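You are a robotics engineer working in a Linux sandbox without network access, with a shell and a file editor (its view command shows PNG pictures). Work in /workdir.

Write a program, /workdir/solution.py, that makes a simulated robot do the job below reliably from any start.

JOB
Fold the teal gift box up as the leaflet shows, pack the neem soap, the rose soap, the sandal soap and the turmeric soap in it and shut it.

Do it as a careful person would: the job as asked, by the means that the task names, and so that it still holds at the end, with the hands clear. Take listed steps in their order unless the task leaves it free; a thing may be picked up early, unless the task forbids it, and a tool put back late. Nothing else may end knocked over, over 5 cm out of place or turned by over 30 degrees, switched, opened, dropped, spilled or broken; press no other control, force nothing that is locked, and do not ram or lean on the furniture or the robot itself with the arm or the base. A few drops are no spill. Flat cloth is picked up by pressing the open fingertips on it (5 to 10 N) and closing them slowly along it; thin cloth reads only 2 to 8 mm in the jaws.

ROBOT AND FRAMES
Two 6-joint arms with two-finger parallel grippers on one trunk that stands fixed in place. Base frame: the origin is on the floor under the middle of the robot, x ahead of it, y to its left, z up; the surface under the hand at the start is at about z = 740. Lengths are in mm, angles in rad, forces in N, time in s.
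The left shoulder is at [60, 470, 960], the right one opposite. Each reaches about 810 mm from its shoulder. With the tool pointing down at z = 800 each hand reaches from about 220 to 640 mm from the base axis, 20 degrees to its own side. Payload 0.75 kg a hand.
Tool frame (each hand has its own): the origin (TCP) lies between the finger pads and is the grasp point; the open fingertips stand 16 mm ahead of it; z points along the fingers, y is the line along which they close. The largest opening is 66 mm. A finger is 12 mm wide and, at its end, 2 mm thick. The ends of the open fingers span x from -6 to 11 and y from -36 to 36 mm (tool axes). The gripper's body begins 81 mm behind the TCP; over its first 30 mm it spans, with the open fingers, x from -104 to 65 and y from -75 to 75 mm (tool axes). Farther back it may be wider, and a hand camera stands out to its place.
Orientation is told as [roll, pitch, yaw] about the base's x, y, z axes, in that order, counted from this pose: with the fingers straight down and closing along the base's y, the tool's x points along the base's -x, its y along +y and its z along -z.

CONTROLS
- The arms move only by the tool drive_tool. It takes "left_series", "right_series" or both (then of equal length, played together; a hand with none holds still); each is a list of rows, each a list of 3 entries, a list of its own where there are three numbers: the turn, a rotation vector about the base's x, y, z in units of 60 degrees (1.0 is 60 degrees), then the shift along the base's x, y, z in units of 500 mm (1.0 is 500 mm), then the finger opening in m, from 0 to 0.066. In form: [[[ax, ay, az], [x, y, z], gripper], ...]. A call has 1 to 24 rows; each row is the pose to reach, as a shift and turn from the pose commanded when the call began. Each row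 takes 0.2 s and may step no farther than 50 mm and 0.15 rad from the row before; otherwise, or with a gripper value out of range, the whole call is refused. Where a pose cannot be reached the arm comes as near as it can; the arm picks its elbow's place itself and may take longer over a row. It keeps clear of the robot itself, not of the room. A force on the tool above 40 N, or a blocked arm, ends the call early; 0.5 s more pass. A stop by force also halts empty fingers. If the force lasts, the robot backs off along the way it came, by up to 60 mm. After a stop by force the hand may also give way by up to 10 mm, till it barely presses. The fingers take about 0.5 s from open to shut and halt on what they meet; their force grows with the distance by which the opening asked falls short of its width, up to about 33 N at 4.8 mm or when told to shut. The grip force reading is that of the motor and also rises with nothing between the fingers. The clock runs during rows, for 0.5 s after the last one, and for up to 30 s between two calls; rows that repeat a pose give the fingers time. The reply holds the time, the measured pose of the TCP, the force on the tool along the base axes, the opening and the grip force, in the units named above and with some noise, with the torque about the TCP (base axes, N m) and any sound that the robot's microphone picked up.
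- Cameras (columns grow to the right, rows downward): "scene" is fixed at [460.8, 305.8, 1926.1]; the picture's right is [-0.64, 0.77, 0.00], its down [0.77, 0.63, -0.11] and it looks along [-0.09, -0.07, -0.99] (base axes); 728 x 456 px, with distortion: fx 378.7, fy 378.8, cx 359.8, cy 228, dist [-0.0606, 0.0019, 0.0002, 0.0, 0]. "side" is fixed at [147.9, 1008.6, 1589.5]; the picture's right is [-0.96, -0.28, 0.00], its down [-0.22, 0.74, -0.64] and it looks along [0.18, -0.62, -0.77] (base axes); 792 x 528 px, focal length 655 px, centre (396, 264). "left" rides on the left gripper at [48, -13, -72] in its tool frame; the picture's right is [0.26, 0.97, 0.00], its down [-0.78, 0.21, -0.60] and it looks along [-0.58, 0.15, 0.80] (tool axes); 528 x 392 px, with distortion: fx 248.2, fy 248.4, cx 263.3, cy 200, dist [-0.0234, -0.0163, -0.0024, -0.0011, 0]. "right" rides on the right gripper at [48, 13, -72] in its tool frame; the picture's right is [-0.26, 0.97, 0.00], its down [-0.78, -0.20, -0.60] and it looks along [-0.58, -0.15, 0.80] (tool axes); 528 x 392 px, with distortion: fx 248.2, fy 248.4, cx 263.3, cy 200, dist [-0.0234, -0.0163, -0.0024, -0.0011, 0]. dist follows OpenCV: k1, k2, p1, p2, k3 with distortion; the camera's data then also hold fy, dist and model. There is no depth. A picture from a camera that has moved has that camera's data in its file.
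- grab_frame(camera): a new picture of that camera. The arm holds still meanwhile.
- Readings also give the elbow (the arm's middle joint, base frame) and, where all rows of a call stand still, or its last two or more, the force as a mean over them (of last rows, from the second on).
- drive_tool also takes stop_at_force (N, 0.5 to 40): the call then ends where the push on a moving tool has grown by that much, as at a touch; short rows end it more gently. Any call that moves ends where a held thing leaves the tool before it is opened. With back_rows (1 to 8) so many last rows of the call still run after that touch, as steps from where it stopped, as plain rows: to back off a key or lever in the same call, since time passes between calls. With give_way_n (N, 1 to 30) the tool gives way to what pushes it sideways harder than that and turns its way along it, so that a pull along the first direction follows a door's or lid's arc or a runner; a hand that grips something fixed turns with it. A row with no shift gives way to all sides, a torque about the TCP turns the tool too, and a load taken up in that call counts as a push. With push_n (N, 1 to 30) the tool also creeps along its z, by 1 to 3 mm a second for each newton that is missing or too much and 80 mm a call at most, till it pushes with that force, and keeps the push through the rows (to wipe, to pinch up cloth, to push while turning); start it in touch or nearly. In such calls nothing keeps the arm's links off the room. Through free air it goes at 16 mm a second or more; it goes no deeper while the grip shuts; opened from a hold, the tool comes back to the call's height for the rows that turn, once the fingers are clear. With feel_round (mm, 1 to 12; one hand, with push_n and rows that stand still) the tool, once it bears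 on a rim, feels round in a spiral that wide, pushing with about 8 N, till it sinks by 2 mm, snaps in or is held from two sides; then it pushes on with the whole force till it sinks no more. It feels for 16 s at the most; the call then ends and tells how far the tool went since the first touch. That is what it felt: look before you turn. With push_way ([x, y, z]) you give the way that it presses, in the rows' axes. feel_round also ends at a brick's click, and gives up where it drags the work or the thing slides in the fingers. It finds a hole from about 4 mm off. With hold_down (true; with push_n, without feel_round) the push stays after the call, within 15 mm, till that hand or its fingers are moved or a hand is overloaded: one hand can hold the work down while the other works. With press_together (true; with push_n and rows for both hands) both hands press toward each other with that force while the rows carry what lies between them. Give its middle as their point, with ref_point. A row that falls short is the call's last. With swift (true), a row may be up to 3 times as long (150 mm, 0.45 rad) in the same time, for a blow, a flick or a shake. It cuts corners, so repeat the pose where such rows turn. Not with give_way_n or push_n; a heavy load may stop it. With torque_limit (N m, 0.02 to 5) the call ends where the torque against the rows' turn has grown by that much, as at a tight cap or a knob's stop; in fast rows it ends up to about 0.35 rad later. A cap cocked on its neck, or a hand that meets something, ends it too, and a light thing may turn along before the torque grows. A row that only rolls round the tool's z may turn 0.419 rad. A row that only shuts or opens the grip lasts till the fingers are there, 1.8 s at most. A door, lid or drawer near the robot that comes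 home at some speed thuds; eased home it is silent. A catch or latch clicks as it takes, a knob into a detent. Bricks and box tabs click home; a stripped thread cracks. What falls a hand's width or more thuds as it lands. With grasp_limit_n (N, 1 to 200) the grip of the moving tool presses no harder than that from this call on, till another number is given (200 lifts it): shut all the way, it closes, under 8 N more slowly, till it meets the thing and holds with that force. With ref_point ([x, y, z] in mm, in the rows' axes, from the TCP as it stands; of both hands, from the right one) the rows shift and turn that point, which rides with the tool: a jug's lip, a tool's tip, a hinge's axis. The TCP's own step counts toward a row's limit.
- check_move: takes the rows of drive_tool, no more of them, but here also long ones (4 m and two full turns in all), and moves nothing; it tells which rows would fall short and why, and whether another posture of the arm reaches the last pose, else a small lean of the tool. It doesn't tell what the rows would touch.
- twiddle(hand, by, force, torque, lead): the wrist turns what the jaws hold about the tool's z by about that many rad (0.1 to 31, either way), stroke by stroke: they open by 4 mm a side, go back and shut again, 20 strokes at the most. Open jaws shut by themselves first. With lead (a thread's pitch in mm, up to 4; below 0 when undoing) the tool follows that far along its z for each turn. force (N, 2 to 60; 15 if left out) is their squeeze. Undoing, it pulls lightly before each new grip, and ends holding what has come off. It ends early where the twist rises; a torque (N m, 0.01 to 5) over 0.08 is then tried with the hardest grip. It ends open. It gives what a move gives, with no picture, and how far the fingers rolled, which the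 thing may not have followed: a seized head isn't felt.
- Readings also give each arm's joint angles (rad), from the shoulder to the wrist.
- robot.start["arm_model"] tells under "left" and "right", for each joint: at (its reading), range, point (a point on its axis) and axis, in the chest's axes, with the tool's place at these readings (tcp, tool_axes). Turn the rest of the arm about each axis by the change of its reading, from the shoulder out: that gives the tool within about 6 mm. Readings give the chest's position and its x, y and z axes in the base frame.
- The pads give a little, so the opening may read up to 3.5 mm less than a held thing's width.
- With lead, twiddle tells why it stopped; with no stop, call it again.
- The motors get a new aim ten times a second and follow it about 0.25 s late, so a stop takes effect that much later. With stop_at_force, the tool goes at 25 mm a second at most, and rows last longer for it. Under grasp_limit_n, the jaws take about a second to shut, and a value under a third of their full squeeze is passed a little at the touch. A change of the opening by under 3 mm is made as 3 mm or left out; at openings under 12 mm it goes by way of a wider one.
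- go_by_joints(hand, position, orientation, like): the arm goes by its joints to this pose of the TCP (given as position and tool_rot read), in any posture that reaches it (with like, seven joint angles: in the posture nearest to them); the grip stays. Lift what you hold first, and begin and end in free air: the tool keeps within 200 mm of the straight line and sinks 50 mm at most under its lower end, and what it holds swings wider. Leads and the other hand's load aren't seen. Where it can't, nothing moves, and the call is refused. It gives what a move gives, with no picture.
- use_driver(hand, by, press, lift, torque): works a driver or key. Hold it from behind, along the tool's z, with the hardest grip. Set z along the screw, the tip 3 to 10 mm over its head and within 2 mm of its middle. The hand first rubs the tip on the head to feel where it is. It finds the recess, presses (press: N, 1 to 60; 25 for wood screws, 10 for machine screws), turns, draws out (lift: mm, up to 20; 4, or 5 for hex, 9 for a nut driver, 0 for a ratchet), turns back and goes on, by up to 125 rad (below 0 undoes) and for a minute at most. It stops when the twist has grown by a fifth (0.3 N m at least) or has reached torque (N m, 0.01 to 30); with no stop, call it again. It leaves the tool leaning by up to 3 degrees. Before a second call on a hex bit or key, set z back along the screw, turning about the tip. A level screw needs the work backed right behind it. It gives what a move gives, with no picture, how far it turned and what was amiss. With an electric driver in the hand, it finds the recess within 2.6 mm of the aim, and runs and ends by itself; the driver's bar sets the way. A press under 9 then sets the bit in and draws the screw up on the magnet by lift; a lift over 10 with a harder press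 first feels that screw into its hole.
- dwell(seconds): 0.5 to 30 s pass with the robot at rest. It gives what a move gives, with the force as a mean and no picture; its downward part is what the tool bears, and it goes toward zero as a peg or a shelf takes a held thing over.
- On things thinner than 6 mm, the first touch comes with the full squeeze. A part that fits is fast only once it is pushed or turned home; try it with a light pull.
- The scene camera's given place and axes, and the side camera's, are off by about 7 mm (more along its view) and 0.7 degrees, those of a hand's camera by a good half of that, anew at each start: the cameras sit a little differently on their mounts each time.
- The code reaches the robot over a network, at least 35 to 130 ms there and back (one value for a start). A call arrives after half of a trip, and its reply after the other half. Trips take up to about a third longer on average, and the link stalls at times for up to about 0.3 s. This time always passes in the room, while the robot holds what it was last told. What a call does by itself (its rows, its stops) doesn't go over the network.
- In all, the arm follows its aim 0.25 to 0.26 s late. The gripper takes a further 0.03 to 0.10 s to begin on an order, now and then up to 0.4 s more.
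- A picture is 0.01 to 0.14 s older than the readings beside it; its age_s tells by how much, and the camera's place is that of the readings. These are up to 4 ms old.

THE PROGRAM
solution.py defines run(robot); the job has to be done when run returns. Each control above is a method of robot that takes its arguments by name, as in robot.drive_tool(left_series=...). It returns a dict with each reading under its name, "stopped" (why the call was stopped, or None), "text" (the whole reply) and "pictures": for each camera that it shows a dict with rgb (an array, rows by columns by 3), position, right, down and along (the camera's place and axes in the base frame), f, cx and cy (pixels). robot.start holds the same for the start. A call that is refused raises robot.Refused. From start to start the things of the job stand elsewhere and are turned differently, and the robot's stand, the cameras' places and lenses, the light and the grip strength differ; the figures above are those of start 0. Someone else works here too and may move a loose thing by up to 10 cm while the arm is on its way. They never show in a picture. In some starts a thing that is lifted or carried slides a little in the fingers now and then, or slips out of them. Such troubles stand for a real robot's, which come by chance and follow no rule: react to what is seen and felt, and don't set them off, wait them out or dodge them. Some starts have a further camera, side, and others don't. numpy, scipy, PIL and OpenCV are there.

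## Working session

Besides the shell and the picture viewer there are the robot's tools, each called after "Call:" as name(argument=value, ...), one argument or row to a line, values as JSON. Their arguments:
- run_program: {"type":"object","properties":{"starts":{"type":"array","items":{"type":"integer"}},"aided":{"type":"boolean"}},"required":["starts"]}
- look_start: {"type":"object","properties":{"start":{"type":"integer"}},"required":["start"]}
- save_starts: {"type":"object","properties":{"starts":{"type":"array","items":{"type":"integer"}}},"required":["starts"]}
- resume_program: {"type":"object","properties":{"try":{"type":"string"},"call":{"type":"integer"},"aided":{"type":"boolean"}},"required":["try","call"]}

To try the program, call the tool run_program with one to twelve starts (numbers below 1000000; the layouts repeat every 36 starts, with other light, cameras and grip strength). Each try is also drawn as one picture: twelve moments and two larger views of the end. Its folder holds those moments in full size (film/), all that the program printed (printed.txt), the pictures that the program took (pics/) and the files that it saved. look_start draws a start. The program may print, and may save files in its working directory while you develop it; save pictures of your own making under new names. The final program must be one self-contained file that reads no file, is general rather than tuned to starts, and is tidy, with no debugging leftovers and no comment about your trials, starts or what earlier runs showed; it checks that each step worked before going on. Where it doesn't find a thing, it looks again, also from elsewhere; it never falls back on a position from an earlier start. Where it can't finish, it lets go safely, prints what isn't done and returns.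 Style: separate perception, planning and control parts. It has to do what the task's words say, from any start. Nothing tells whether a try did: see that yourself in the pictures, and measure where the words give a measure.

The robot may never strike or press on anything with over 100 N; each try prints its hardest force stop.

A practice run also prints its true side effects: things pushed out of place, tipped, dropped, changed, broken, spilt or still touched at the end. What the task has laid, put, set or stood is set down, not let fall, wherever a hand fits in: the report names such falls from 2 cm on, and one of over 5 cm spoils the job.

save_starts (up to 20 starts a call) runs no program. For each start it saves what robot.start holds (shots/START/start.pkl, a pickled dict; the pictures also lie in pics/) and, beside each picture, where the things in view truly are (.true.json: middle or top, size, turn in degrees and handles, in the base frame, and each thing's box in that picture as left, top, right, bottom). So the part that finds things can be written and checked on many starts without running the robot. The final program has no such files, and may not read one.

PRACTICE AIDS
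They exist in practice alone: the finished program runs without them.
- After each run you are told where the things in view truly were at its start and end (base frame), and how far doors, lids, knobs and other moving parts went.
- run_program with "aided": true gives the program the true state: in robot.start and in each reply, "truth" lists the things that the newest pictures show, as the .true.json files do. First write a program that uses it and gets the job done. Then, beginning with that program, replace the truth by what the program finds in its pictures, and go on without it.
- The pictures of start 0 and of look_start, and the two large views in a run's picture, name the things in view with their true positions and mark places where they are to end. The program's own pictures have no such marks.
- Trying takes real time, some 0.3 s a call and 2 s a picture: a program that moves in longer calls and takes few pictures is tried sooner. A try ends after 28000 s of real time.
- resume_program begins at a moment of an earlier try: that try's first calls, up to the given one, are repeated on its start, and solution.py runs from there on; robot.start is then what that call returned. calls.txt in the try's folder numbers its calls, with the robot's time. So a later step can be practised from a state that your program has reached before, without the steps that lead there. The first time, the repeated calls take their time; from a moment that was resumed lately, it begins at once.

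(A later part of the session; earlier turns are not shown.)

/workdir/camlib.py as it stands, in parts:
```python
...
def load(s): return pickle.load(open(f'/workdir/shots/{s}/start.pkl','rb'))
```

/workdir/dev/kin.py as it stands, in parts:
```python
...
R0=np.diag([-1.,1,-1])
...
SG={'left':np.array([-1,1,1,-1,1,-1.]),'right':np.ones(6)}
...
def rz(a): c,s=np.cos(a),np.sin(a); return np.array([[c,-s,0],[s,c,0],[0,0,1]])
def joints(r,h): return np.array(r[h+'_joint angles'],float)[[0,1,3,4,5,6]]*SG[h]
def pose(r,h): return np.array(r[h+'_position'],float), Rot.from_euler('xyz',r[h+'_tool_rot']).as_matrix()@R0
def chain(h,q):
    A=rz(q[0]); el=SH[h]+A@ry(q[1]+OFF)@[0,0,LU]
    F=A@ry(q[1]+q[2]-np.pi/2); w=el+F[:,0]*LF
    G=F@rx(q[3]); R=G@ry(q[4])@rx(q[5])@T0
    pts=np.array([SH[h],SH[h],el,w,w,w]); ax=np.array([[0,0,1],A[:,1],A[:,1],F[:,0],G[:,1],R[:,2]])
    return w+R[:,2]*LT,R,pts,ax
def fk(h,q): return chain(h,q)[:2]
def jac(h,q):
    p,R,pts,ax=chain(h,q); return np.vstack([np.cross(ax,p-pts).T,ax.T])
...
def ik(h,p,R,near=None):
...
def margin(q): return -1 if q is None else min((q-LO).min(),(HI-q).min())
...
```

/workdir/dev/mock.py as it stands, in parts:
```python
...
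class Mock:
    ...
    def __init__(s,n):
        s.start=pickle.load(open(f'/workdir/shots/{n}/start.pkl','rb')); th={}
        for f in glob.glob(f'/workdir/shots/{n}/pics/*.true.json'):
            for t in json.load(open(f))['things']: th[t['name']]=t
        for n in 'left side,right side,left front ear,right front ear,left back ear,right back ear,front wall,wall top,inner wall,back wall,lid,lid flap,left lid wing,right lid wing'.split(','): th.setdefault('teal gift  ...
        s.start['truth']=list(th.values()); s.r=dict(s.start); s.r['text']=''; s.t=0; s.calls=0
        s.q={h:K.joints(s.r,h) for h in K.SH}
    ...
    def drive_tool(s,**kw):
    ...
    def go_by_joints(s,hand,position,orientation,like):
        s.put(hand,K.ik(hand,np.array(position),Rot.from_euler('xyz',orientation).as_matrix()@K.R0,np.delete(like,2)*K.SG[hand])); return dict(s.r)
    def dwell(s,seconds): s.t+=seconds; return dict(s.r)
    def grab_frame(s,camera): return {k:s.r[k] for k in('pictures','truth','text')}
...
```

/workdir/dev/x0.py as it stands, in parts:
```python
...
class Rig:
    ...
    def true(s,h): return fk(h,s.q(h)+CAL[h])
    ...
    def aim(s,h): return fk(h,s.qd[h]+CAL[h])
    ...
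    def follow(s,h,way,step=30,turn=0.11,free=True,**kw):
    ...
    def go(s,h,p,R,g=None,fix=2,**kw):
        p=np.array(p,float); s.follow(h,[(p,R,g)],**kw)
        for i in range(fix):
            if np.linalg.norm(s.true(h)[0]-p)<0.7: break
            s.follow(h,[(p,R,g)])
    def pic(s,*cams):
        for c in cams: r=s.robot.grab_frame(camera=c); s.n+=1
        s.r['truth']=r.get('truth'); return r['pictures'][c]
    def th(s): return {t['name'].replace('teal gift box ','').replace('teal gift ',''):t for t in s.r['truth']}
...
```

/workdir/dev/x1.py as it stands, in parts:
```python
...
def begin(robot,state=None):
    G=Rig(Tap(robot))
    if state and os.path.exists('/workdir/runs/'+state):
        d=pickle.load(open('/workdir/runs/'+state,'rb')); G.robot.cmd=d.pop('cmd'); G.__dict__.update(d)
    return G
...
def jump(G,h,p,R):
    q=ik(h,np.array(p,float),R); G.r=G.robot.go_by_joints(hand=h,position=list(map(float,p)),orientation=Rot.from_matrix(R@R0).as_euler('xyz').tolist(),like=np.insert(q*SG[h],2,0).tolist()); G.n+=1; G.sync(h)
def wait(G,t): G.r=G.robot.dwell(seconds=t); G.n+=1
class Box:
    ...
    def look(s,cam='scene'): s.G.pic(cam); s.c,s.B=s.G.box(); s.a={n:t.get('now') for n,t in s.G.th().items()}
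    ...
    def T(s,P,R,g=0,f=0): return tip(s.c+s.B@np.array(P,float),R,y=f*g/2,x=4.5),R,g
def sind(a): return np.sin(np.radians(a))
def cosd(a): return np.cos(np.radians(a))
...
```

```bash
cd /workdir; head -7 runs/017_start9/printed.txt; ls runs/017_start9/pics | grep side
```

```text
close 44 [348.0, 50.0, 741.0] -95.0 0 {'left side': 72.4, 'left front ear': 0.0, 'left back ear': 0.0} w 44.1 grip 0.1
close 38 [348.0, 50.0, 741.0] -95.0 0 {'left side': 72.4, 'left front ear': 0.0, 'left back ear': 0.0} w 38.0 grip 0.0
close 32 [348.0, 50.0, 741.0] -95.0 0 {'left side': 72.4, 'left front ear': 0.0, 'left back ear': 0.0} w 31.9 grip 0.0
close 26 [348.0, 50.0, 741.0] -95.0 0 {'left side': 72.4, 'left front ear': 0.0, 'left back ear': 0.0} w 25.8 grip 0.0
close 20 [348.0, 50.0, 741.0] -95.0 0 {'left side': 72.4, 'left front ear': 0.0, 'left back ear': 0.0} w 20.1 grip 0.1
close 14 [348.0, 50.0, 741.0] -95.0 0 {'left side': 78.8, 'left front ear': 0.0, 'left back ear': 0.0} w 14.1 grip 0.4
open [348.0, 50.0, 741.0] -95.0 0 {'left side': 72.4, 'left front ear': 0.0, 'left back ear': 0.0} w 50.2 grip 0.0
131_side.json
131_side.png
```

View /workdir/runs/017_start9/film.png

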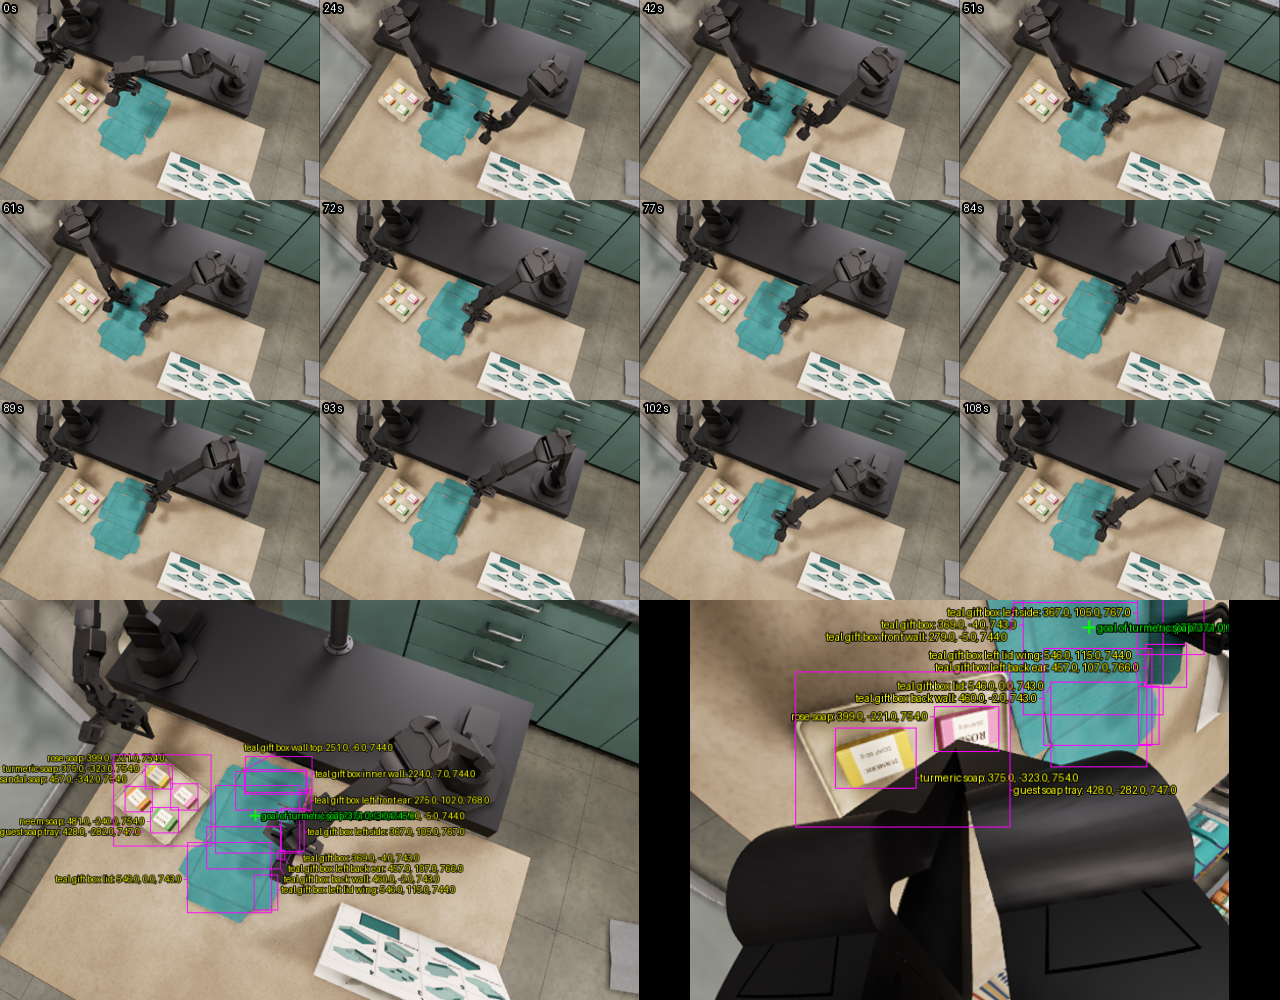

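```bash
cd /workdir
cd dev; cat > e11.py <<'E'
def tool(X,s,lean): return X.R([0,-s*sind(lean),-cosd(lean)],[0,1,0])
def run(robot):
    G=begin(robot); jump(G,'left',[330,330,950],R0); jump(G,'right',[330,-400,950],R0); X=Box(G); h='left'; s=1
    def S(tag):
        G.pic('scene'); th=G.th(); b=th['box']; w=G.r['left_width']; p,R=G.true(h)
        print(tag,b['centre'][:2],'side',th['left side']['now'],'w',w,'grip',G.r['left_grip_force'],'A',X.B.T@(p+R@[4.5,-w/2,16]-X.c),'B',X.B.T@(p+R@[4.5,w/2,16]-X.c),'Fz',G.r['left_force'][2])
    def A(lean,z,g,v=86): R=tool(X,s,lean); return X.T([0,s*v,z],R,g,-s)
    for lim in (4,10):
        X.look(); G.go(h,*A(2.6,30,66),fix=0); G.go(h,*A(2.6,7,66)); G.follow(h,[A(2.6,-1,66)],free=False,step=3); S('down')
        p,R=G.aim(h); G.follow(h,[(p,R,50)],free=False,grasp_limit_n=lim); wait(G,1); S('closed'); G.pic(h)
        w=G.r['left_width']; piv=p+R@[4.5,-w/2,16]
        for a in (0.5,1,1.5,2,2.5,3,4,6):
            Q=Rot.from_rotvec(X.B[:,0]*np.radians(a)).as_matrix(); G.follow(h,[(piv+Q@(p-piv),Q@R,50)],free=False); S(f'rot {a}')
            if G.r['left_width']<52: break
        G.pic(h); p,R=G.aim(h); G.follow(h,[(p,R,66),(p+[0,0,25],R,66)],free=False)
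E
cat kin.py x0.py x1.py e11.py > ../solution.py; python3 mock.py 9 | tail -1 | cut -c1-200
```

```text
mock ok 16 calls 16 s
```

Call:
run_program(
  starts=[9],
  aided=true,
)

```text
start 9: the program ran to its end; ended at 46 s after 59 calls; force stops 0; side effects: none; picture: runs/018_start9/film.png
truly, at the start (base frame, mm): teal gift box middle [342.0, 49.0, 741.0], turned -95.0 degrees; neem soap middle [480.0, -239.0, 754.0], turned -100.0 degrees; teal gift box inside top [344.0, 49.0, 743.0], turned -95.0 degrees; rose soap middle [399.0, -220.0, 754.0], turned -105.0 degrees; sandal soap middle [457.0, -340.0, 754.0], turned -107.0 degrees; turmeric soap middle [375.0, -321.0, 754.0], turned -101.0 degrees; teal gift box back wall middle [433.0, 41.0, 741.0], turned to 0.0 degrees (shut 90.0, open 0.0); guest soap tray middle [428.0, -280.0, 747.0], turned 167.0 degrees; teal gift box right side middle [331.0, -76.0, 741.0], turned to 0.0 degrees (shut 90.0, open 0.0); teal gift box front wall middle [252.0, 56.0, 741.0], turned to -0.0 degrees (shut 90.0, open 0.0); teal gift box right back ear middle [421.0, -84.0, 741.0], turned to 0.0 degrees (shut 90.0, open 0.0); teal gift box wall top middle [224.0, 59.0, 741.0], turned to -0.0 degrees (shut 90.0, open 0.0); teal gift box right front ear middle [239.0, -68.0, 741.0], turned to -0.0 degrees (shut 90.0, open 0.0); teal gift box left side middle [353.0, 174.0, 741.0], turned to -0.0 degrees (shut 90.0, open 0.0); teal gift box inner wall middle [198.0, 61.0, 741.0], turned to 0.0 degrees (shut 90.0, open 0.0); teal gift box lid middle [518.0, 34.0, 741.0], turned to 0.0 degrees (shut 90.0, open 0.0)
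truly, at the end (base frame, mm): teal gift box middle [343.0, 34.0, 742.0], turned -94.0 degrees; neem soap middle [480.0, -239.0, 754.0], turned -100.0 degrees; teal gift box inside top [345.0, 33.0, 743.0], turned -94.0 degrees; rose soap middle [399.0, -220.0, 754.0], turned -105.0 degrees; sandal soap middle [457.0, -340.0, 754.0], turned -107.0 degrees; turmeric soap middle [375.0, -321.0, 754.0], turned -101.0 degrees; teal gift box left side middle [352.0, 159.0, 742.0], turned to 0.1 degrees (shut 90.0, open 0.0); teal gift box left front ear middle [260.0, 166.0, 742.0], turned to -0.0 degrees (shut 90.0, open 0.0); teal gift box left back ear middle [442.0, 152.0, 742.0], turned to 0.0 degrees (shut 90.0, open 0.0); teal gift box front wall middle [252.0, 41.0, 742.0], turned to 0.0 degrees (shut 90.0, open 0.0); teal gift box back wall middle [433.0, 27.0, 742.0], turned to -0.0 degrees (shut 90.0, open 0.0); teal gift box wall top middle [225.0, 43.0, 742.0], turned to 0.0 degrees (shut 90.0, open 0.0); teal gift box left lid wing middle [530.0, 134.0, 742.0], turned to 0.0 degrees (shut 90.0, open 0.0); teal gift box inner wall middle [198.0, 45.0, 742.0], turned to 0.0 degrees (shut 90.0, open 0.0); teal gift box lid middle [519.0, 20.0, 742.0], turned to -0.0 degrees (shut 90.0, open 0.0); guest soap tray middle [428.0, -280.0, 747.0], turned 167.0 degrees
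truly, parts that move: teal gift box back wall turns from 90 (shut) to 0 (open) degrees: 0 at the start, 0 to 0 on the way, -0 at the end; teal gift box right side turns from 90 (shut) to 0 (open) degrees: 0 at the start, 0 to 0 on the way, 0 at the end; teal gift box front wall turns from 90 (shut) to 0 (open) degrees: -0 at the start, -0 to 0.1 on the way, 0 at the end; teal gift box right back ear turns from 90 (shut) to 0 (open) degrees: 0 at the start, 0 to 0 on the way, 0 at the end; teal gift box wall top turns from 90 (shut) to 0 (open) degrees: -0 at the start, -0 to -0 on the way, 0 at the end; teal gift box right front ear turns from 90 (shut) to 0 (open) degrees: -0 at the start, -0 to -0 on the way, -0 at the end; teal gift box left side turns from 90 (shut) to 0 (open) degrees: -0 at the start, -0 to 7.5 on the way, 0.1 at the end; teal gift box inner wall turns from 90 (shut) to 0 (open) degrees: 0 at the start, 0 to 0 on the way, 0 at the end
down [342.0, 49.0] side -0.0 w 66.1 grip 0.1 A [ 0.8 87.2  2.3] B [  1.1 153.3  -0.5] Fz 15.5
closed [342.0, 49.0] side -0.0 w 63.8 grip 3.0 A [ 2.1 89.   2.4] B [  1.5 152.8  -0.2] Fz 18.5
rot 0.5 [342.0, 47.0] side 0.0 w 57.8 grip 3.5 A [ 2.2 88.8  2.1] B [  2.4 146.6  -0.2] Fz 9.6
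rot 1 [342.0, 47.0] side 0.4 w 57.8 grip 3.2 A [ 2.4 88.6  1.9] B [  2.7 146.4   0.1] Fz 8.4
rot 1.5 [342.0, 47.0] side 0.8 w 57.8 grip 3.0 A [ 2.5 88.5  2. ] B [  2.8 146.3   0.4] Fz 9.1
rot 2 [342.0, 47.0] side 1.7 w 57.8 grip 2.7 A [ 2.7 89.   2. ] B [  3.  146.7   1.3] Fz 6.5
rot 2.5 [342.0, 47.0] side 2.1 w 57.8 grip 3.1 A [ 2.8 89.   2. ] B [  3.  146.8   1.5] Fz 6.4
rot 3 [342.0, 46.0] side 2.2 w 54.7 grip 5.1 A [ 2.7 91.2  2. ] B [  2.8 145.9   2.2] Fz 7.0
rot 4 [342.0, 45.0] side 1.6 w 51.3 grip 2.4 A [ 1.8 93.8  2.2] B [  2.2 145.1   3.3] Fz 5.9
down [342.0, 40.0] side 1.4 w 66.1 grip 0.5 A [-1.6 86.4  2.7] B [ -1.2 152.4  -0.5] Fz 22.1
closed [343.0, 42.0] side 1.2 w 56.2 grip 7.8 A [-0.1 94.1  2.1] B [ -0.6 150.2  -0.5] Fz 19.1
rot 0.5 [343.0, 39.0] side 1.3 w 54.7 grip 9.8 A [ 0.8 92.7  1.9] B [  0.7 147.4  -0.4] Fz 14.5
rot 1 [343.0, 39.0] side 1.9 w 54.7 grip 9.6 A [ 0.8 92.6  1.9] B [  0.8 147.3   0.1] Fz 11.5
rot 1.5 [343.0, 39.0] side 2.3 w 54.7 grip 9.9 A [ 0.7 92.6  1.9] B [  0.7 147.3   0.5] Fz 13.5
rot 2 [343.0, 39.0] side 3.0 w 52.8 grip 10.2 A [ 0.9 94.   2.2] B [  0.9 146.8   1.2] Fz 11.8
rot 2.5 [343.0, 39.0] side 3.7 w 52.8 grip 9.9 A [ 0.9 93.9  2.1] B [  1.  146.7   1.7] Fz 11.3
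rot 3 [343.0, 39.0] side 4.3 w 52.8 grip 9.8 A [ 1.  94.1  2.1] B [  0.9 146.9   2.2] Fz 13.3
rot 4 [343.0, 38.0] side 5.3 w 52.8 grip 9.4 A [ 0.8 94.   2.1] B [  0.9 146.8   2.9] Fz 11.9
rot 6 [343.0, 38.0] side 7.5 w 52.8 grip 9.3 A [ 1.1 93.9  2.1] B [  1.  146.7   4.9] Fz 12.6
```

```bash
cd /workdir
cd dev; cat > fitk3.py <<'E'
from kin import *
import pickle
np.set_printoptions(linewidth=200,suppress=True,precision=2)
L=pickle.load(open('../runs/014_start9/id.pkl','rb')); h='left'; q0=ik(h,*L[0]['cmd'])
S=[]
for e in L:
    r=e['r']; q=ik(h,*pose(r,h),q0); qc=ik(h,*e['cmd'],q0); J=jac(h,q); J[:3]/=1000
    if e['tag'][0]!='j': S.append((e['tag'],(qc-q)*1000,-J.T@np.r_[r[h+'_force'],r[h+'_moment']]))
for a,b in [(4,7),(5,7),(9,11),(11,13),(22,25),(25,31),(35,38)]:
    dE=S[b][1]-S[a][1]; dT=S[b][2]-S[a][2]; print(S[a][0],S[b][0],'dE',dE,'dT',dT,'K',(dT/dE*1000).round())
E
python3 fitk3.py
```

```text
('z', 4) ('z', -6) dE [ -4.86  26.02  -4.19 -15.28 -10.15  38.24] dT [-1.71  6.54 -1.6  -0.41 -1.29  0.58] K [352. 251. 382.  27. 127.  15.]
('z', 0) ('z', -6) dE [-3.9  15.51 -2.99 -7.28 -7.56 24.81] dT [-1.6   3.56 -1.91 -0.57 -0.97  0.34] K [411. 230. 638.  78. 128.  14.]
('z', -12) ('z', -20) dE [ -3.12  23.58  -5.57 -12.97  -7.43  24.85] dT [-1.54  5.97 -1.58 -0.45 -1.61  0.44] K [494. 253. 284.  35. 217.  18.]
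('z', -20) ('z', -12) dE [ -0.28 -25.58   3.64  27.24   3.68 -39.72] dT [ 0.85 -5.58  2.64  0.83  1.96 -0.36] K [-3076.   218.   726.    30.   533.     9.]
go ('v', 176) dE [-20.56   1.98  -5.79  -9.7   -2.74   8.22] dT [-2.57  1.06 -3.4  -1.27 -0.08  0.14] K [125. 537. 587. 131.  28.  17.]
('v', 176) ('v', 194) dE [ 37.88 -11.01  17.82  25.45   0.18 -10.34] dT [ 3.79 -0.59  8.57  3.08  1.28 -0.04] K [ 100.   53.  481.  121. 7215.    4.]
('u', 10) ('u', -5) dE [-10.82 -14.17  34.25   1.62   2.11 -14.72] dT [-3.36  0.19 12.74  2.91  4.41 -0.59] K [ 311.  -14.  372. 1800. 2092.   40.]
```

```bash
cd /workdir/dev; cat > y0.py <<'E'
import pickle,os
from collections import namedtuple
np.set_printoptions(linewidth=220,suppress=True,precision=1)
DEAD=np.array([3,16,8,2,4.5,3.5])/1000; SAG=np.array([0,3.2,1.1,8,3,0])/1000; STIFF=np.array([105,245,280,30,80,12.])
CAL={'left':np.array([-0.2,4.6,-10.7,-13.8,-2.5,-27])/1000,'right':np.array([7.3,4.8,-4.3,-32.9,12.7,14])/1000}
BIAS={'left':np.array([0,0,0.5]),'right':np.array([0,0,0.3])}
UP=np.array([0,0,1.]); TIPX,TIPZ=4.5,16.
Way=namedtuple('Way','p R g load',defaults=[None,np.zeros(6)])
def grav(h,q):
    p,R,pts,ax=chain(h,q); g=np.array([0,0,-9.81])
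    ms=[(0.8,(pts[1]+pts[2])/2,2),(0.75,(pts[2]+pts[3])/2,3),(1.0,pts[3]+R[:,2]*85,6)]
    return np.array([sum(ax[j]@np.cross((c-pts[j])/1000,m*g) for m,c,k in ms if j<k) for j in range(6)])
def rv(R): return Rot.from_matrix(R).as_rotvec()
def turn(axis,deg): return Rot.from_rotvec(np.asarray(axis,float)*np.radians(deg)).as_matrix()
def slerp(A,B,t): return Rot.from_rotvec(rv(B@A.T)*t).as_matrix()@A
def unit(v): v=np.asarray(v,float); return v/np.linalg.norm(v)
def sind(a): return np.sin(np.radians(a))
def cosd(a): return np.cos(np.radians(a))
def frame(z,y):
    z=unit(z); y=np.asarray(y,float); y=unit(y-z*(y@z)); return np.array([np.cross(y,z),y,z]).T
def at(P,R,g,y=0.,force=(0,0,0),x=TIPX,z=TIPZ):
    arm=R@[x,y,z]; F=np.array(force,float); return Way(np.asarray(P,float)-arm,R,g,np.r_[F,np.cross(arm/1000,F)])
def shifted(w,d,g=None): return Way(w.p+d,w.R,w.g if g is None else g)
class Arm:
    def __init__(s,G,h): s.G,s.h=G,h; s.fr=np.zeros(6); s.g=min(66,G.r[h+'_width']); s.load=np.zeros(6); s.sync()
    def q(s):
        j=joints(s.G.r,s.h); k=ik(s.h,*pose(s.G.r,s.h),j); return j if k is None or abs(j[4])<0.3 else k
    def world(s,q): p,R=fk(s.h,q+CAL[s.h]); return p+BIAS[s.h],R
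    def true(s): return s.world(s.q())
    def aim(s): return Way(*s.world(s.qd),s.g,s.load)
    def w(s): return s.G.r[s.h+'_width']
    def command(s,q,fr,load):
        J=jac(s.h,q); J[:3]/=1000; return q-SAG*grav(s.h,q)+DEAD*fr+J.T@load/STIFF
    def sync(s): s.qd=s.q(); s.qc=s.command(s.qd,s.fr,s.load)
    def rows(s,ways,step,spin,jaw):
        a=s.aim(); out=[]; q=s.qd; fr=s.fr.copy()
        for b in ways:
            b=Way(*b); b=b._replace(g=a.g) if b.g is None else b
            n=int(max(np.linalg.norm(b.p-a.p)/step,np.linalg.norm(rv(b.R@a.R.T))/spin,abs(b.g-a.g)/jaw,np.linalg.norm((b.load-a.load)[:3])/8))+1
            for k in range(1,n+1):
                t=k/n; qn=ik(s.h,a.p+(b.p-a.p)*t-BIAS[s.h],slerp(a.R,b.R,t),q+CAL[s.h])
                assert margin(qn)>0.02,(s.h,b.p,qn)
                qn=qn-CAL[s.h]; fr=np.clip(fr+(qn-q)/0.0015,-1,1); q=qn
                out.append((q,fr.copy(),a.g+(b.g-a.g)*t,a.load+(b.load-a.load)*t))
            a=b
        return out
    def follow(s,ways,step=30,spin=0.11,jaw=100,free=False,**kw):
        if free: s.sync()
        out=s.rows(ways,step,spin,jaw); G=s.G
        for i in range(0,len(out),24):
            c0=fk(s.h,s.qc); ser=[]
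            for q,fr,g,load in out[i:i+24]:
                qc=s.command(q,fr,load); p,R=fk(s.h,qc)
                ser.append([(rv(R@c0[1].T)/(np.pi/3)).tolist(),((p-c0[0])/500).tolist(),float(np.clip(g,0,66))/1000])
            G.r=G.robot.drive_tool(**{s.h+'_series':ser},**kw); G.n+=1
            s.qc,s.qd,s.fr,s.g,s.load=qc,q,fr,g,load
            t=[l for l in G.r['text'].split('\n') if any(w in l.lower() for w in('click','thud','sound','crack','hear','reach','short'))]
            if t or G.r['stopped']: print('  !!',G.n,G.r['stopped'],t)
            if G.r['stopped']: s.load=np.zeros(6); s.sync(); return False
        return True
    def go(s,w,fix=2,tol=0.7,**kw):
        s.follow([w],free=True,**kw)
        for i in range(fix):
            if np.linalg.norm(s.true()[0]-w.p)<tol: break
            s.follow([w],free=True)
    def jump(s,p,R):
        h=s.h; q=ik(h,np.array(p,float),R); s.G.r=s.G.robot.go_by_joints(hand=h,position=list(map(float,p)),orientation=Rot.from_matrix(R@R0).as_euler('xyz').tolist(),like=np.insert(q*SG[h],2,0).tolist()); s.G.n+=1; s.sync()
class Rig:
    def __init__(s,robot,state=None):
        s.robot=robot; s.r=robot.start; s.n=0; s.L,s.R=Arm(s,'left'),Arm(s,'right'); s.a={}
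        if state and os.path.exists('/workdir/runs/'+state+'.pkl') and not hasattr(robot,'put'):
            s.n,l,r=pickle.load(open('/workdir/runs/'+state+'.pkl','rb')); s.L.__dict__.update(l); s.R.__dict__.update(r)
    def keep(s,name): pickle.dump((s.n,*[{k:v for k,v in a.__dict__.items() if k!='G'} for a in(s.L,s.R)]),open(name+'.pkl','wb')); print('KEPT',name,s.n)
    def wait(s,t): s.r=s.robot.dwell(seconds=t); s.n+=1
    def look(s,cam='scene',use=True):
        r=s.robot.grab_frame(camera=cam); s.n+=1
        s.th={t['name'].replace('teal gift box ','').replace('teal gift ',''):t for t in r['truth']}; s.a.update({n:t['now'] for n,t in s.th.items() if 'now' in t})
        if use and 'box' in s.th: b=s.th['box']; s.c=np.array(b['centre'],float); s.c[2]=740; s.B=rz(np.radians(b['yaw']+90))
    def W(s,*P): return s.c+s.B@np.array(P,float)
    def say(s,tag,arm=None,names=None):
        s.look(use=False); b=s.th.get('box',{})
        o='' if arm is None else f"err {s.B.T@(arm.true()[0]-arm.aim().p)} Fz {s.r[arm.h+'_force'][2]} w {arm.w()}/{arm.g:.0f} grip {s.r[arm.h+'_grip_force']}"
        print(s.n,tag,o,'|',*[int(v) for v in b.get('centre',[])],b.get('yaw'),' '.join(''.join(w[0] for w in n.split())+f'={v:.0f}' for n,v in s.a.items() if (abs(v)>2 if names is None else n in names)))
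TH=2.8; E_TIP=2.5
class Flap:
    """one-handed folding of a panel about a hinge that lies on the table; H hinge on table level, n outward"""
    def __init__(s,G,arm,H,n,Lp,sg,lean=0,press=15):
        s.G,s.arm,s.H,s.n,s.Lp,s.sg,s.press=G,arm,H,n,Lp,sg,press; s.ax=np.cross(n,UP); s.R0=turn(n,lean)@frame(-UP,sg*n)
        s.x=TIPX if lean==0 else TIPX-5.5*np.sign(s.R0[2,0])
    def way(s,d,phi,g,z=0,f=1,cmd=None):
        R=turn(s.ax,phi)@s.R0; w=at(s.H-s.n*(d+E_TIP)+UP*(TH+z),R,g,-s.sg*(g/2+E_TIP),-UP*s.press*f,x=s.x)
        return w if cmd is None else w._replace(g=cmd)
    def lift(s,g0=66,top=45,names=None):
        G,arm=s.G,s.arm; d=g0-3-s.Lp; phi=-np.degrees((TH+0.2)/g0)
        arm.go(s.way(d,phi,g0,45,0),fix=0); arm.go(s.way(d,phi,g0,4,0))
        arm.follow([s.way(d,phi,g0,0,0),s.way(d,phi,g0,-0.5)],step=3); G.say('down',arm,names)
        arm.follow([s.way(d,phi,g0-4,-0.5,cmd=g0-9)],grasp_limit_n=7); G.wait(0.5); G.say('closed',arm,names)
        arm.follow([s.way(d,phi+a,g0-4,-0.5,cmd=g0-12) for a in(0.3,0.6,0.9,1.2,1.5,2,2.5,3,4,5.5)]); G.say('begun',arm,names)
        g1=arm.w()
        if g1<g0-10.5: return s.off()
        d1=g1-s.Lp+1
        def gap(p): e=d1+E_TIP; return e*cosd(p)+np.sqrt((s.Lp-1)**2-(e*sind(p))**2)-E_TIP
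        arm.follow([s.way(d,p,gap(p),-0.5,cmd=gap(p)-4) for p in np.linspace(6,top,14)]); G.say('tilted',arm,names)
        s.off()
    def off(s):
        w=s.arm.aim(); g=min(66,s.arm.w()+12)
        s.arm.follow([shifted(w,UP*3,g),shifted(w,UP*12,66),shifted(w,UP*55,66)],step=15)
    def bend(s,th0,target,top=45,hold=5,names=None):
        G,arm,Lp=s.G,s.arm,s.Lp; d=min(30,61-Lp*cosd(th0)); e=d+E_TIP; s0=Lp*sind(th0)-1.4; ways=[]
        def gap(p,th):
            rel=th-p; edge=e*cosd(p)+Lp*cosd(rel)+1.4*sind(rel)-E_TIP-0.098*(Lp*sind(rel)-e*sind(p))
            return max(edge,(e*sind(th)+1.4-1.4*cosd(th))/sind(rel)-E_TIP) if rel>70 else edge
        for p in np.linspace(0,top,12):
            rel=np.degrees(np.arcsin(min((s0+1.5+e*sind(p))/Lp,sind(75)))); th=min(p+rel,target); ways.append(s.way(d,p,gap(p,th),-0.5))
        if rel>56: ways+=[s.way(d,top,gap(top,t),-0.5) for t in np.linspace(th,target,6)[1:]]
        else: hold=1
        arm.go(s.way(d,0,66,50,0),fix=0); arm.go(s.way(d,0,66,4,0),fix=1); arm.follow([s.way(d,0,66,0,0),s.way(d,0,66,-0.5)],step=3)
        arm.follow(ways[:12],jaw=3.5,grasp_limit_n=12); G.say(f'plan {th:.0f}',arm,names)
        if ways[12:]: arm.follow(ways[12:],jaw=3.5)
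        G.wait(hold); G.say('held',arm,names)
        arm.follow([s.way(d,top-5,min(66,arm.g+15),0,0.3),s.way(d,top-20,60,2,0),s.way(d,top-20,66,55,0)],step=20,jaw=12)
E
cat > e12.py <<'E'
def fold(G,name,Hb,nb,Lp,target,rest,sg,g0=66,top=45):
    for k in range(4):
        G.look(); a=G.a.get(name,0); print('  ',name,a)
        if a>rest: return
        F=Flap(G,G.L,G.W(*Hb,0),G.B@[*nb,0],Lp,sg)
        if a<10: F.lift(g0,top,names=[name])
        else: F.bend(a,target,top,names=[name])
def run(robot):
    G=Rig(robot); G.L.jump([330,330,950],R0); G.R.jump([330,-400,950],R0)
    fold(G,'left side',(0,101.5),(0,1),48.2,130,70,1)
    fold(G,'right side',(0,-101.5),(0,-1),48.2,130,70,-1)
    G.say('end'); G.keep('sides')
E
sed -i "s/th\['teal gift box '+n\]\['now'\]=76.0/th['teal gift box '+n]['now']=float(sys.argv[2]) if len(sys.argv)>2 else 0./" mock.py
cat kin.py y0.py e12.py > ../solution.py; python3 mock.py 9 | tail -1 | cut -c1-200;  python3 mock.py 9 30 | tail -8 | cut -c1-200
```

```text
   right side 0.0
21 held err [ -6.2  -4.3 -11.7] Fz -0.5 w 39.16352401765087/39 grip 0.0 | 342 49 741 -95.0 ls=30
   left side 30.0
29 plan 100 err [ -6.2  -4.3 -11.7] Fz -0.5 w 39.16352401765087/39 grip 0.0 | 342 49 741 -95.0 ls=30
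31 held err [ -6.2  -4.3 -11.7] Fz -0.5 w 39.16352401765087/39 grip 0.0 | 342 49 741 -95.0 ls=30
   left side 30.0
39 plan 100 err [ -6.2  -4.3 -11.7] Fz -0.5 w 39.16352401765087/39 grip 0.0 | 342 49 741 -95.0 ls=30
41 held err [ -6.2  -4.3 -11.7] Fz -0.5 w 39.16352401765087/39 grip 0.0 | 342 49 741 -95.0 ls=30
   right side 30.0Traceback (most recent call last):
  File "/workdir/dev/mock.py", line 34, in <module>
    import runpy,os; os.chdir('/tmp'); m=Mock(int(sys.argv[1])); runpy.run_path('/workdir/solution.py')['run'](m); print('mock ok',m.calls,'calls',round(m.t),'s')
                                                                 ~~~~~~~~~~~~~~~~~~~~~~~~~~~~~~~~~~~~~~~~~~~~~^^^
  File "/workdir/solution.py", line 167, in run
    fold(G,'right side',(0,-101.5),(0,-1),48.2,130,70,-1)
    ~~~~^^^^^^^^^^^^^^^^^^^^^^^^^^^^^^^^^^^^^^^^^^^^^^^^^
  File "/workdir/solution.py", line 162, in fold
    if a<10: F.lift(g0,top,names=[name])
             ~~~~~~^^^^^^^^^^^^^^^^^^^^^
  File "/workdir/solution.py", line 130, in lift
    arm.go(s.way(d,phi,g0,45,0),fix=0); arm.go(s.way(d,phi,g0,4,0))
    ~~~~~~^^^^^^^^^^^^^^^^^^^^^^^^^^^^
  File "/workdir/solution.py", line 97, in go
    s.follow([w],free=True,**kw)
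    ~~~~~~~~^^^^^^^^^^^^^^^^^^^^
  File "/workdir/solution.py", line 84, in follow
    out=s.rows(ways,step,spin,jaw); G=s.G
  File "/workdir/solution.py", line 77, in rows
    assert margin(qn)>0.02,(s.h,b.p,qn)
           ^^^^^^^^^^^^^^^
AssertionError: ('left', array([336. , -71.3, 802.2]), None)
Traceback (most recent call last):
  File "/workdir/dev/mock.py", line 34, in <module>
    import runpy,os; os.chdir('/tmp'); m=Mock(int(sys.argv[1])); runpy.run_path('/workdir/solution.py')['run'](m); print('mock ok',m.calls,'calls',round(m.t),'s')
                                                                 ~~~~~~~~~~~~~~~~~~~~~~~~~~~~~~~~~~~~~~~~~~~~~^^^
  File "/workdir/solution.py", line 167, in run
    fold(G,'right side',(0,-101.5),(0,-1),48.2,130,70,-1)
    ~~~~^^^^^^^^^^^^^^^^^^^^^^^^^^^^^^^^^^^^^^^^^^^^^^^^^
  File "/workdir/solution.py", line 163, in fold
    else: F.bend(a,target,top,names=[name])
          ~~~~~~^^^^^^^^^^^^^^^^^^^^^^^^^^^
  File "/workdir/solution.py", line 152, in bend
    arm.go(s.way(d,0,66,50,0),fix=0); arm.go(s.way(d,0,66,4,0),fix=1); arm.follow([s.way(d,0,66,0,0),s.way(d,0,66,-0.5)],step=3)
    ~~~~~~^^^^^^^^^^^^^^^^^^^^^^^^^^
  File "/workdir/solution.py", line 97, in go
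    s.follow([w],free=True,**kw)
    ~~~~~~~~^^^^^^^^^^^^^^^^^^^^
  File "/workdir/solution.py", line 84, in follow
    out=s.rows(ways,step,spin,jaw); G=s.G
  File "/workdir/solution.py", line 77, in rows
    assert margin(qn)>0.02,(s.h,b.p,qn)
           ^^^^^^^^^^^^^^^
AssertionError: ('left', array([336.4, -66.2, 808.8]), array([-1.1,  1.2,  0.3, -0. ,  1.6, -1. ]))
```

```bash
cd /workdir/dev; cat >> y0.py <<'E'
def drag(G,arm,goal,yaw,P=(40,0),press=10):
    G.look(); c0,y0=G.c.copy(),np.arctan2(G.B[1,0],G.B[0,0]); c1=np.array([*goal,740.])
    def way(t,z,f):
        B=rz(y0+(np.radians(yaw)-y0)*t); return at(c0+(c1-c0)*t+B@[*P,TH+z],frame(-UP,B[:,1]),66,0,-UP*press*f)
    arm.go(way(0,50,0),fix=0); arm.go(way(0,4,0),fix=1); arm.follow([way(0,0,0),way(0,-0.5,1)],step=3)
    arm.follow([way(1,-0.5,1)],step=10); G.say('dragged',arm); arm.follow([way(1,3,0),way(1,50,0)])
E
sed -i "s/    fold(G,'left side'/    drag(G,G.L,(350,165),0)\n    fold(G,'left side'/" e12.py
python3 - <<'E'
s=open('mock.py').read()
s=s.replace("        s.start['truth']=","        if len(sys.argv)>3: th['teal gift box'].update(centre=[float(sys.argv[3]),float(sys.argv[4]),741],yaw=-90.)\n        s.start['truth']=")
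open('mock.py','w').write(s)
E
cat kin.py y0.py e12.py > ../solution.py; python3 mock.py 9 0 350 165 | tail -1 | cut -c1-200;  python3 mock.py 9 50 350 165 | tail -3 | cut -c1-200
```

```text
mock ok 70 calls 86 s
99 end  | 350 165 741 -90.0 bw=50 rs=50 fw=50 rbe=50 wt=50 rfe=50 ls=50 iw=50 l=50 lfe=50 lbe=50 lf=50 llw=50 rlw=50
KEPT sides 99
mock ok 62 calls 142 s
```

Call:
run_program(
  starts=[9],
  aided=true,
)

```text
start 9: the program ran to its end; ended at 142 s after 115 calls; force stops 0; side effects: none; picture: runs/019_start9/film.png
truly, at the start (base frame, mm): teal gift box middle [342.0, 49.0, 741.0], turned -95.0 degrees; neem soap middle [480.0, -239.0, 754.0], turned -100.0 degrees; teal gift box inside top [344.0, 49.0, 743.0], turned -95.0 degrees; rose soap middle [399.0, -220.0, 754.0], turned -105.0 degrees; sandal soap middle [457.0, -340.0, 754.0], turned -107.0 degrees; turmeric soap middle [375.0, -321.0, 754.0], turned -101.0 degrees; teal gift box back wall middle [433.0, 41.0, 741.0], turned to 0.0 degrees (shut 90.0, open 0.0); guest soap tray middle [428.0, -280.0, 747.0], turned 167.0 degrees; teal gift box right side middle [331.0, -76.0, 741.0], turned to 0.0 degrees (shut 90.0, open 0.0); teal gift box front wall middle [252.0, 56.0, 741.0], turned to -0.0 degrees (shut 90.0, open 0.0); teal gift box right back ear middle [421.0, -84.0, 741.0], turned to 0.0 degrees (shut 90.0, open 0.0); teal gift box wall top middle [224.0, 59.0, 741.0], turned to -0.0 degrees (shut 90.0, open 0.0); teal gift box right front ear middle [239.0, -68.0, 741.0], turned to -0.0 degrees (shut 90.0, open 0.0); teal gift box left side middle [353.0, 174.0, 741.0], turned to -0.0 degrees (shut 90.0, open 0.0); teal gift box inner wall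 middle [198.0, 61.0, 741.0], turned to 0.0 degrees (shut 90.0, open 0.0); teal gift box lid middle [518.0, 34.0, 741.0], turned to 0.0 degrees (shut 90.0, open 0.0)
truly, at the end (base frame, mm): teal gift box middle [345.0, 146.0, 742.0], turned -94.0 degrees; neem soap middle [480.0, -239.0, 754.0], turned -100.0 degrees; teal gift box inside top [347.0, 146.0, 743.0], turned -94.0 degrees; rose soap middle [399.0, -220.0, 754.0], turned -105.0 degrees; sandal soap middle [457.0, -340.0, 754.0], turned -107.0 degrees; turmeric soap middle [375.0, -321.0, 754.0], turned -101.0 degrees; teal gift box right side middle [336.0, 21.0, 742.0], turned to 1.4 degrees (shut 90.0, open 0.0); teal gift box right back ear middle [426.0, 14.0, 742.0], turned to 0.1 degrees (shut 90.0, open 0.0); teal gift box right front ear middle [244.0, 27.0, 742.0], turned to 0.4 degrees (shut 90.0, open 0.0); teal gift box back wall middle [436.0, 140.0, 742.0], turned to 0.0 degrees (shut 90.0, open 0.0); teal gift box front wall middle [255.0, 153.0, 742.0], turned to 0.2 degrees (shut 90.0, open 0.0); teal gift box wall top middle [227.0, 155.0, 742.0], turned to -0.2 degrees (shut 90.0, open 0.0); teal gift box right lid wing middle [516.0, 19.0, 742.0], turned to 0.4 degrees (shut 90.0, open 0.0); teal gift box inner wall middle [200.0, 156.0, 742.0], turned to -0.2 degrees (shut 90.0, open 0.0); teal gift box lid middle [521.0, 133.0, 742.0], turned to -0.0 degrees (shut 90.0, open 0.0); teal gift box left side middle [353.0, 255.0, 764.0], turned to 72.1 degrees (shut 90.0, open 0.0)
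truly, parts that move: teal gift box back wall turns from 90 (shut) to 0 (open) degrees: 0 at the start, -0.3 to 0.2 on the way, 0 at the end; teal gift box right side turns from 90 (shut) to 0 (open) degrees: 0 at the start, 0 to 8 on the way, 1.4 at the end; teal gift box front wall turns from 90 (shut) to 0 (open) degrees: -0 at the start, -0 to 0.5 on the way, 0.2 at the end; teal gift box right back ear turns from 90 (shut) to 0 (open) degrees: 0 at the start, 0 to 0.4 on the way, 0.1 at the end; teal gift box wall top turns from 90 (shut) to 0 (open) degrees: -0 at the start, -0.4 to -0 on the way, -0.2 at the end; teal gift box right front ear turns from 90 (shut) to 0 (open) degrees: -0 at the start, -0 to 0.5 on the way, 0.4 at the end; teal gift box left side turns from 90 (shut) to 0 (open) degrees: -0 at the start, -0 to 127.8 on the way, 72.1 at the end; teal gift box inner wall turns from 90 (shut) to 0 (open) degrees: 0 at the start, -0.4 to 0 on the way, -0.2 at the end
9 dragged err [-1.4 -4.4  0.9] Fz 5.1 w 65.4/66 grip 0.0 | 346 149 741 -94.0 
   left side 0.0
17 down err [-2.6  0.5  1.3] Fz 26.6 w 65.7/66 grip 0.0 | 346 151 741 -94.0 ls=0
20 closed err [-2.3  1.   1.3] Fz 24.0 w 60.4/57 grip 8.8 | 346 152 741 -94.0 ls=0
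22 begun err [-2.3  0.9  0.8] Fz 21.1 w 60.4/54 grip 7.8 | 346 152 741 -94.0 ls=7
24 tilted err [-2.2  2.9 -0.3] Fz 22.2 w 52.4/50 grip 7.1 | 346 152 741 -94.0 ls=58
   left side 26.4
  !! 30 stopped in row 13 (left hand): the held thing left the tool; the commanded pose is now the measured one []
31 plan 93 err [0. 0. 0.] Fz 2.6 w 42.6/43 grip 1.6 | 344 143 741 -95.0 ls=87
33 held err [0.3 0.2 0.2] Fz 1.1 w 42.2/43 grip 0.5 | 346 129 741 -94.0 ls=64
   left side 44.1
41 plan 120 err [ 3.   1.7 -1.1] Fz 22.0 w 26.2/29 grip 0.1 | 346 126 741 -94.0 ls=119
44 held err [ 2.1  1.7 -1. ] Fz 22.4 w 19.8/22 grip 0.0 | 345 124 741 -94.0 ls=124
   left side 69.6
52 plan 120 err [ 4.   1.  -1.2] Fz 24.3 w 29.3/32 grip 0.1 | 347 117 741 -94.0 ls=121
55 held err [ 4.1  1.2 -0.5] Fz 22.3 w 24.3/25 grip 0.1 | 347 116 741 -94.0 ls=128
   right side 0.0
63 down err [-1.9  2.2 -0.6] Fz 23.0 w 64.2/66 grip 2.0 | 348 113 741 -94.0 rs=0
66 closed err [-2.   0.5 -0.5] Fz 9.5 w 62.7/57 grip 4.9 | 348 112 741 -94.0 rs=0
68 begun err [-2.1  0.6 -0.5] Fz 11.9 w 62.3/54 grip 6.4 | 348 112 741 -94.0 rs=8
70 tilted err [-2.7  1.  -2.4] Fz 18.8 w 51.3/51 grip 0.1 | 348 112 741 -94.0 rs=0
   right side 0.2
78 down err [ 1.9 -0.5 -0.7] Fz 20.9 w 66.1/66 grip 0.6 | 346 119 741 -93.0 rs=0
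81 closed err [ 1.8 -1.9 -0.4] Fz 8.5 w 63.1/57 grip 9.6 | 347 118 741 -93.0 rs=1
83 begun err [ 1.5 -1.2 -0.6] Fz 8.6 w 62.7/54 grip 7.8 | 346 119 741 -93.0 rs=8
85 tilted err [-0.1  0.6 -2.7] Fz 17.9 w 50.2/52 grip 0.0 | 346 120 741 -94.0 rs=0
   right side 0.1
93 down err [-1.  -1.5 -0. ] Fz 18.0 w 66.1/66 grip 0.9 | 344 128 741 -93.0 rs=0
96 closed err [-2.4 -0.9  0.1] Fz 5.6 w 57.8/57 grip 3.6 | 344 130 741 -93.0 rs=1
98 begun err [-2.5 -0.8 -0.6] Fz 6.2 w 54.7/54 grip 3.1 | 344 132 741 -93.0 rs=7
   right side 1.2
106 down err [-1.3  2.9 -0.4] Fz 19.8 w 66.1/66 grip 0.6 | 344 138 741 -94.0 rs=1
109 closed err [-1.3  0.5 -0. ] Fz 4.3 w 63.5/57 grip 4.8 | 344 139 741 -94.0 rs=2
111 begun err [-1.4  2.4 -0.5] Fz 4.9 w 56.2/54 grip 0.1 | 344 140 741 -94.0 rs=2
113 tilted err [-2.7  3.1 -2.3] Fz 14.2 w 47.9/48 grip 0.1 | 344 143 741 -94.0 rs=1
115 end  | 345 146 742 -94.0 ls=72
KEPT sides 115
```

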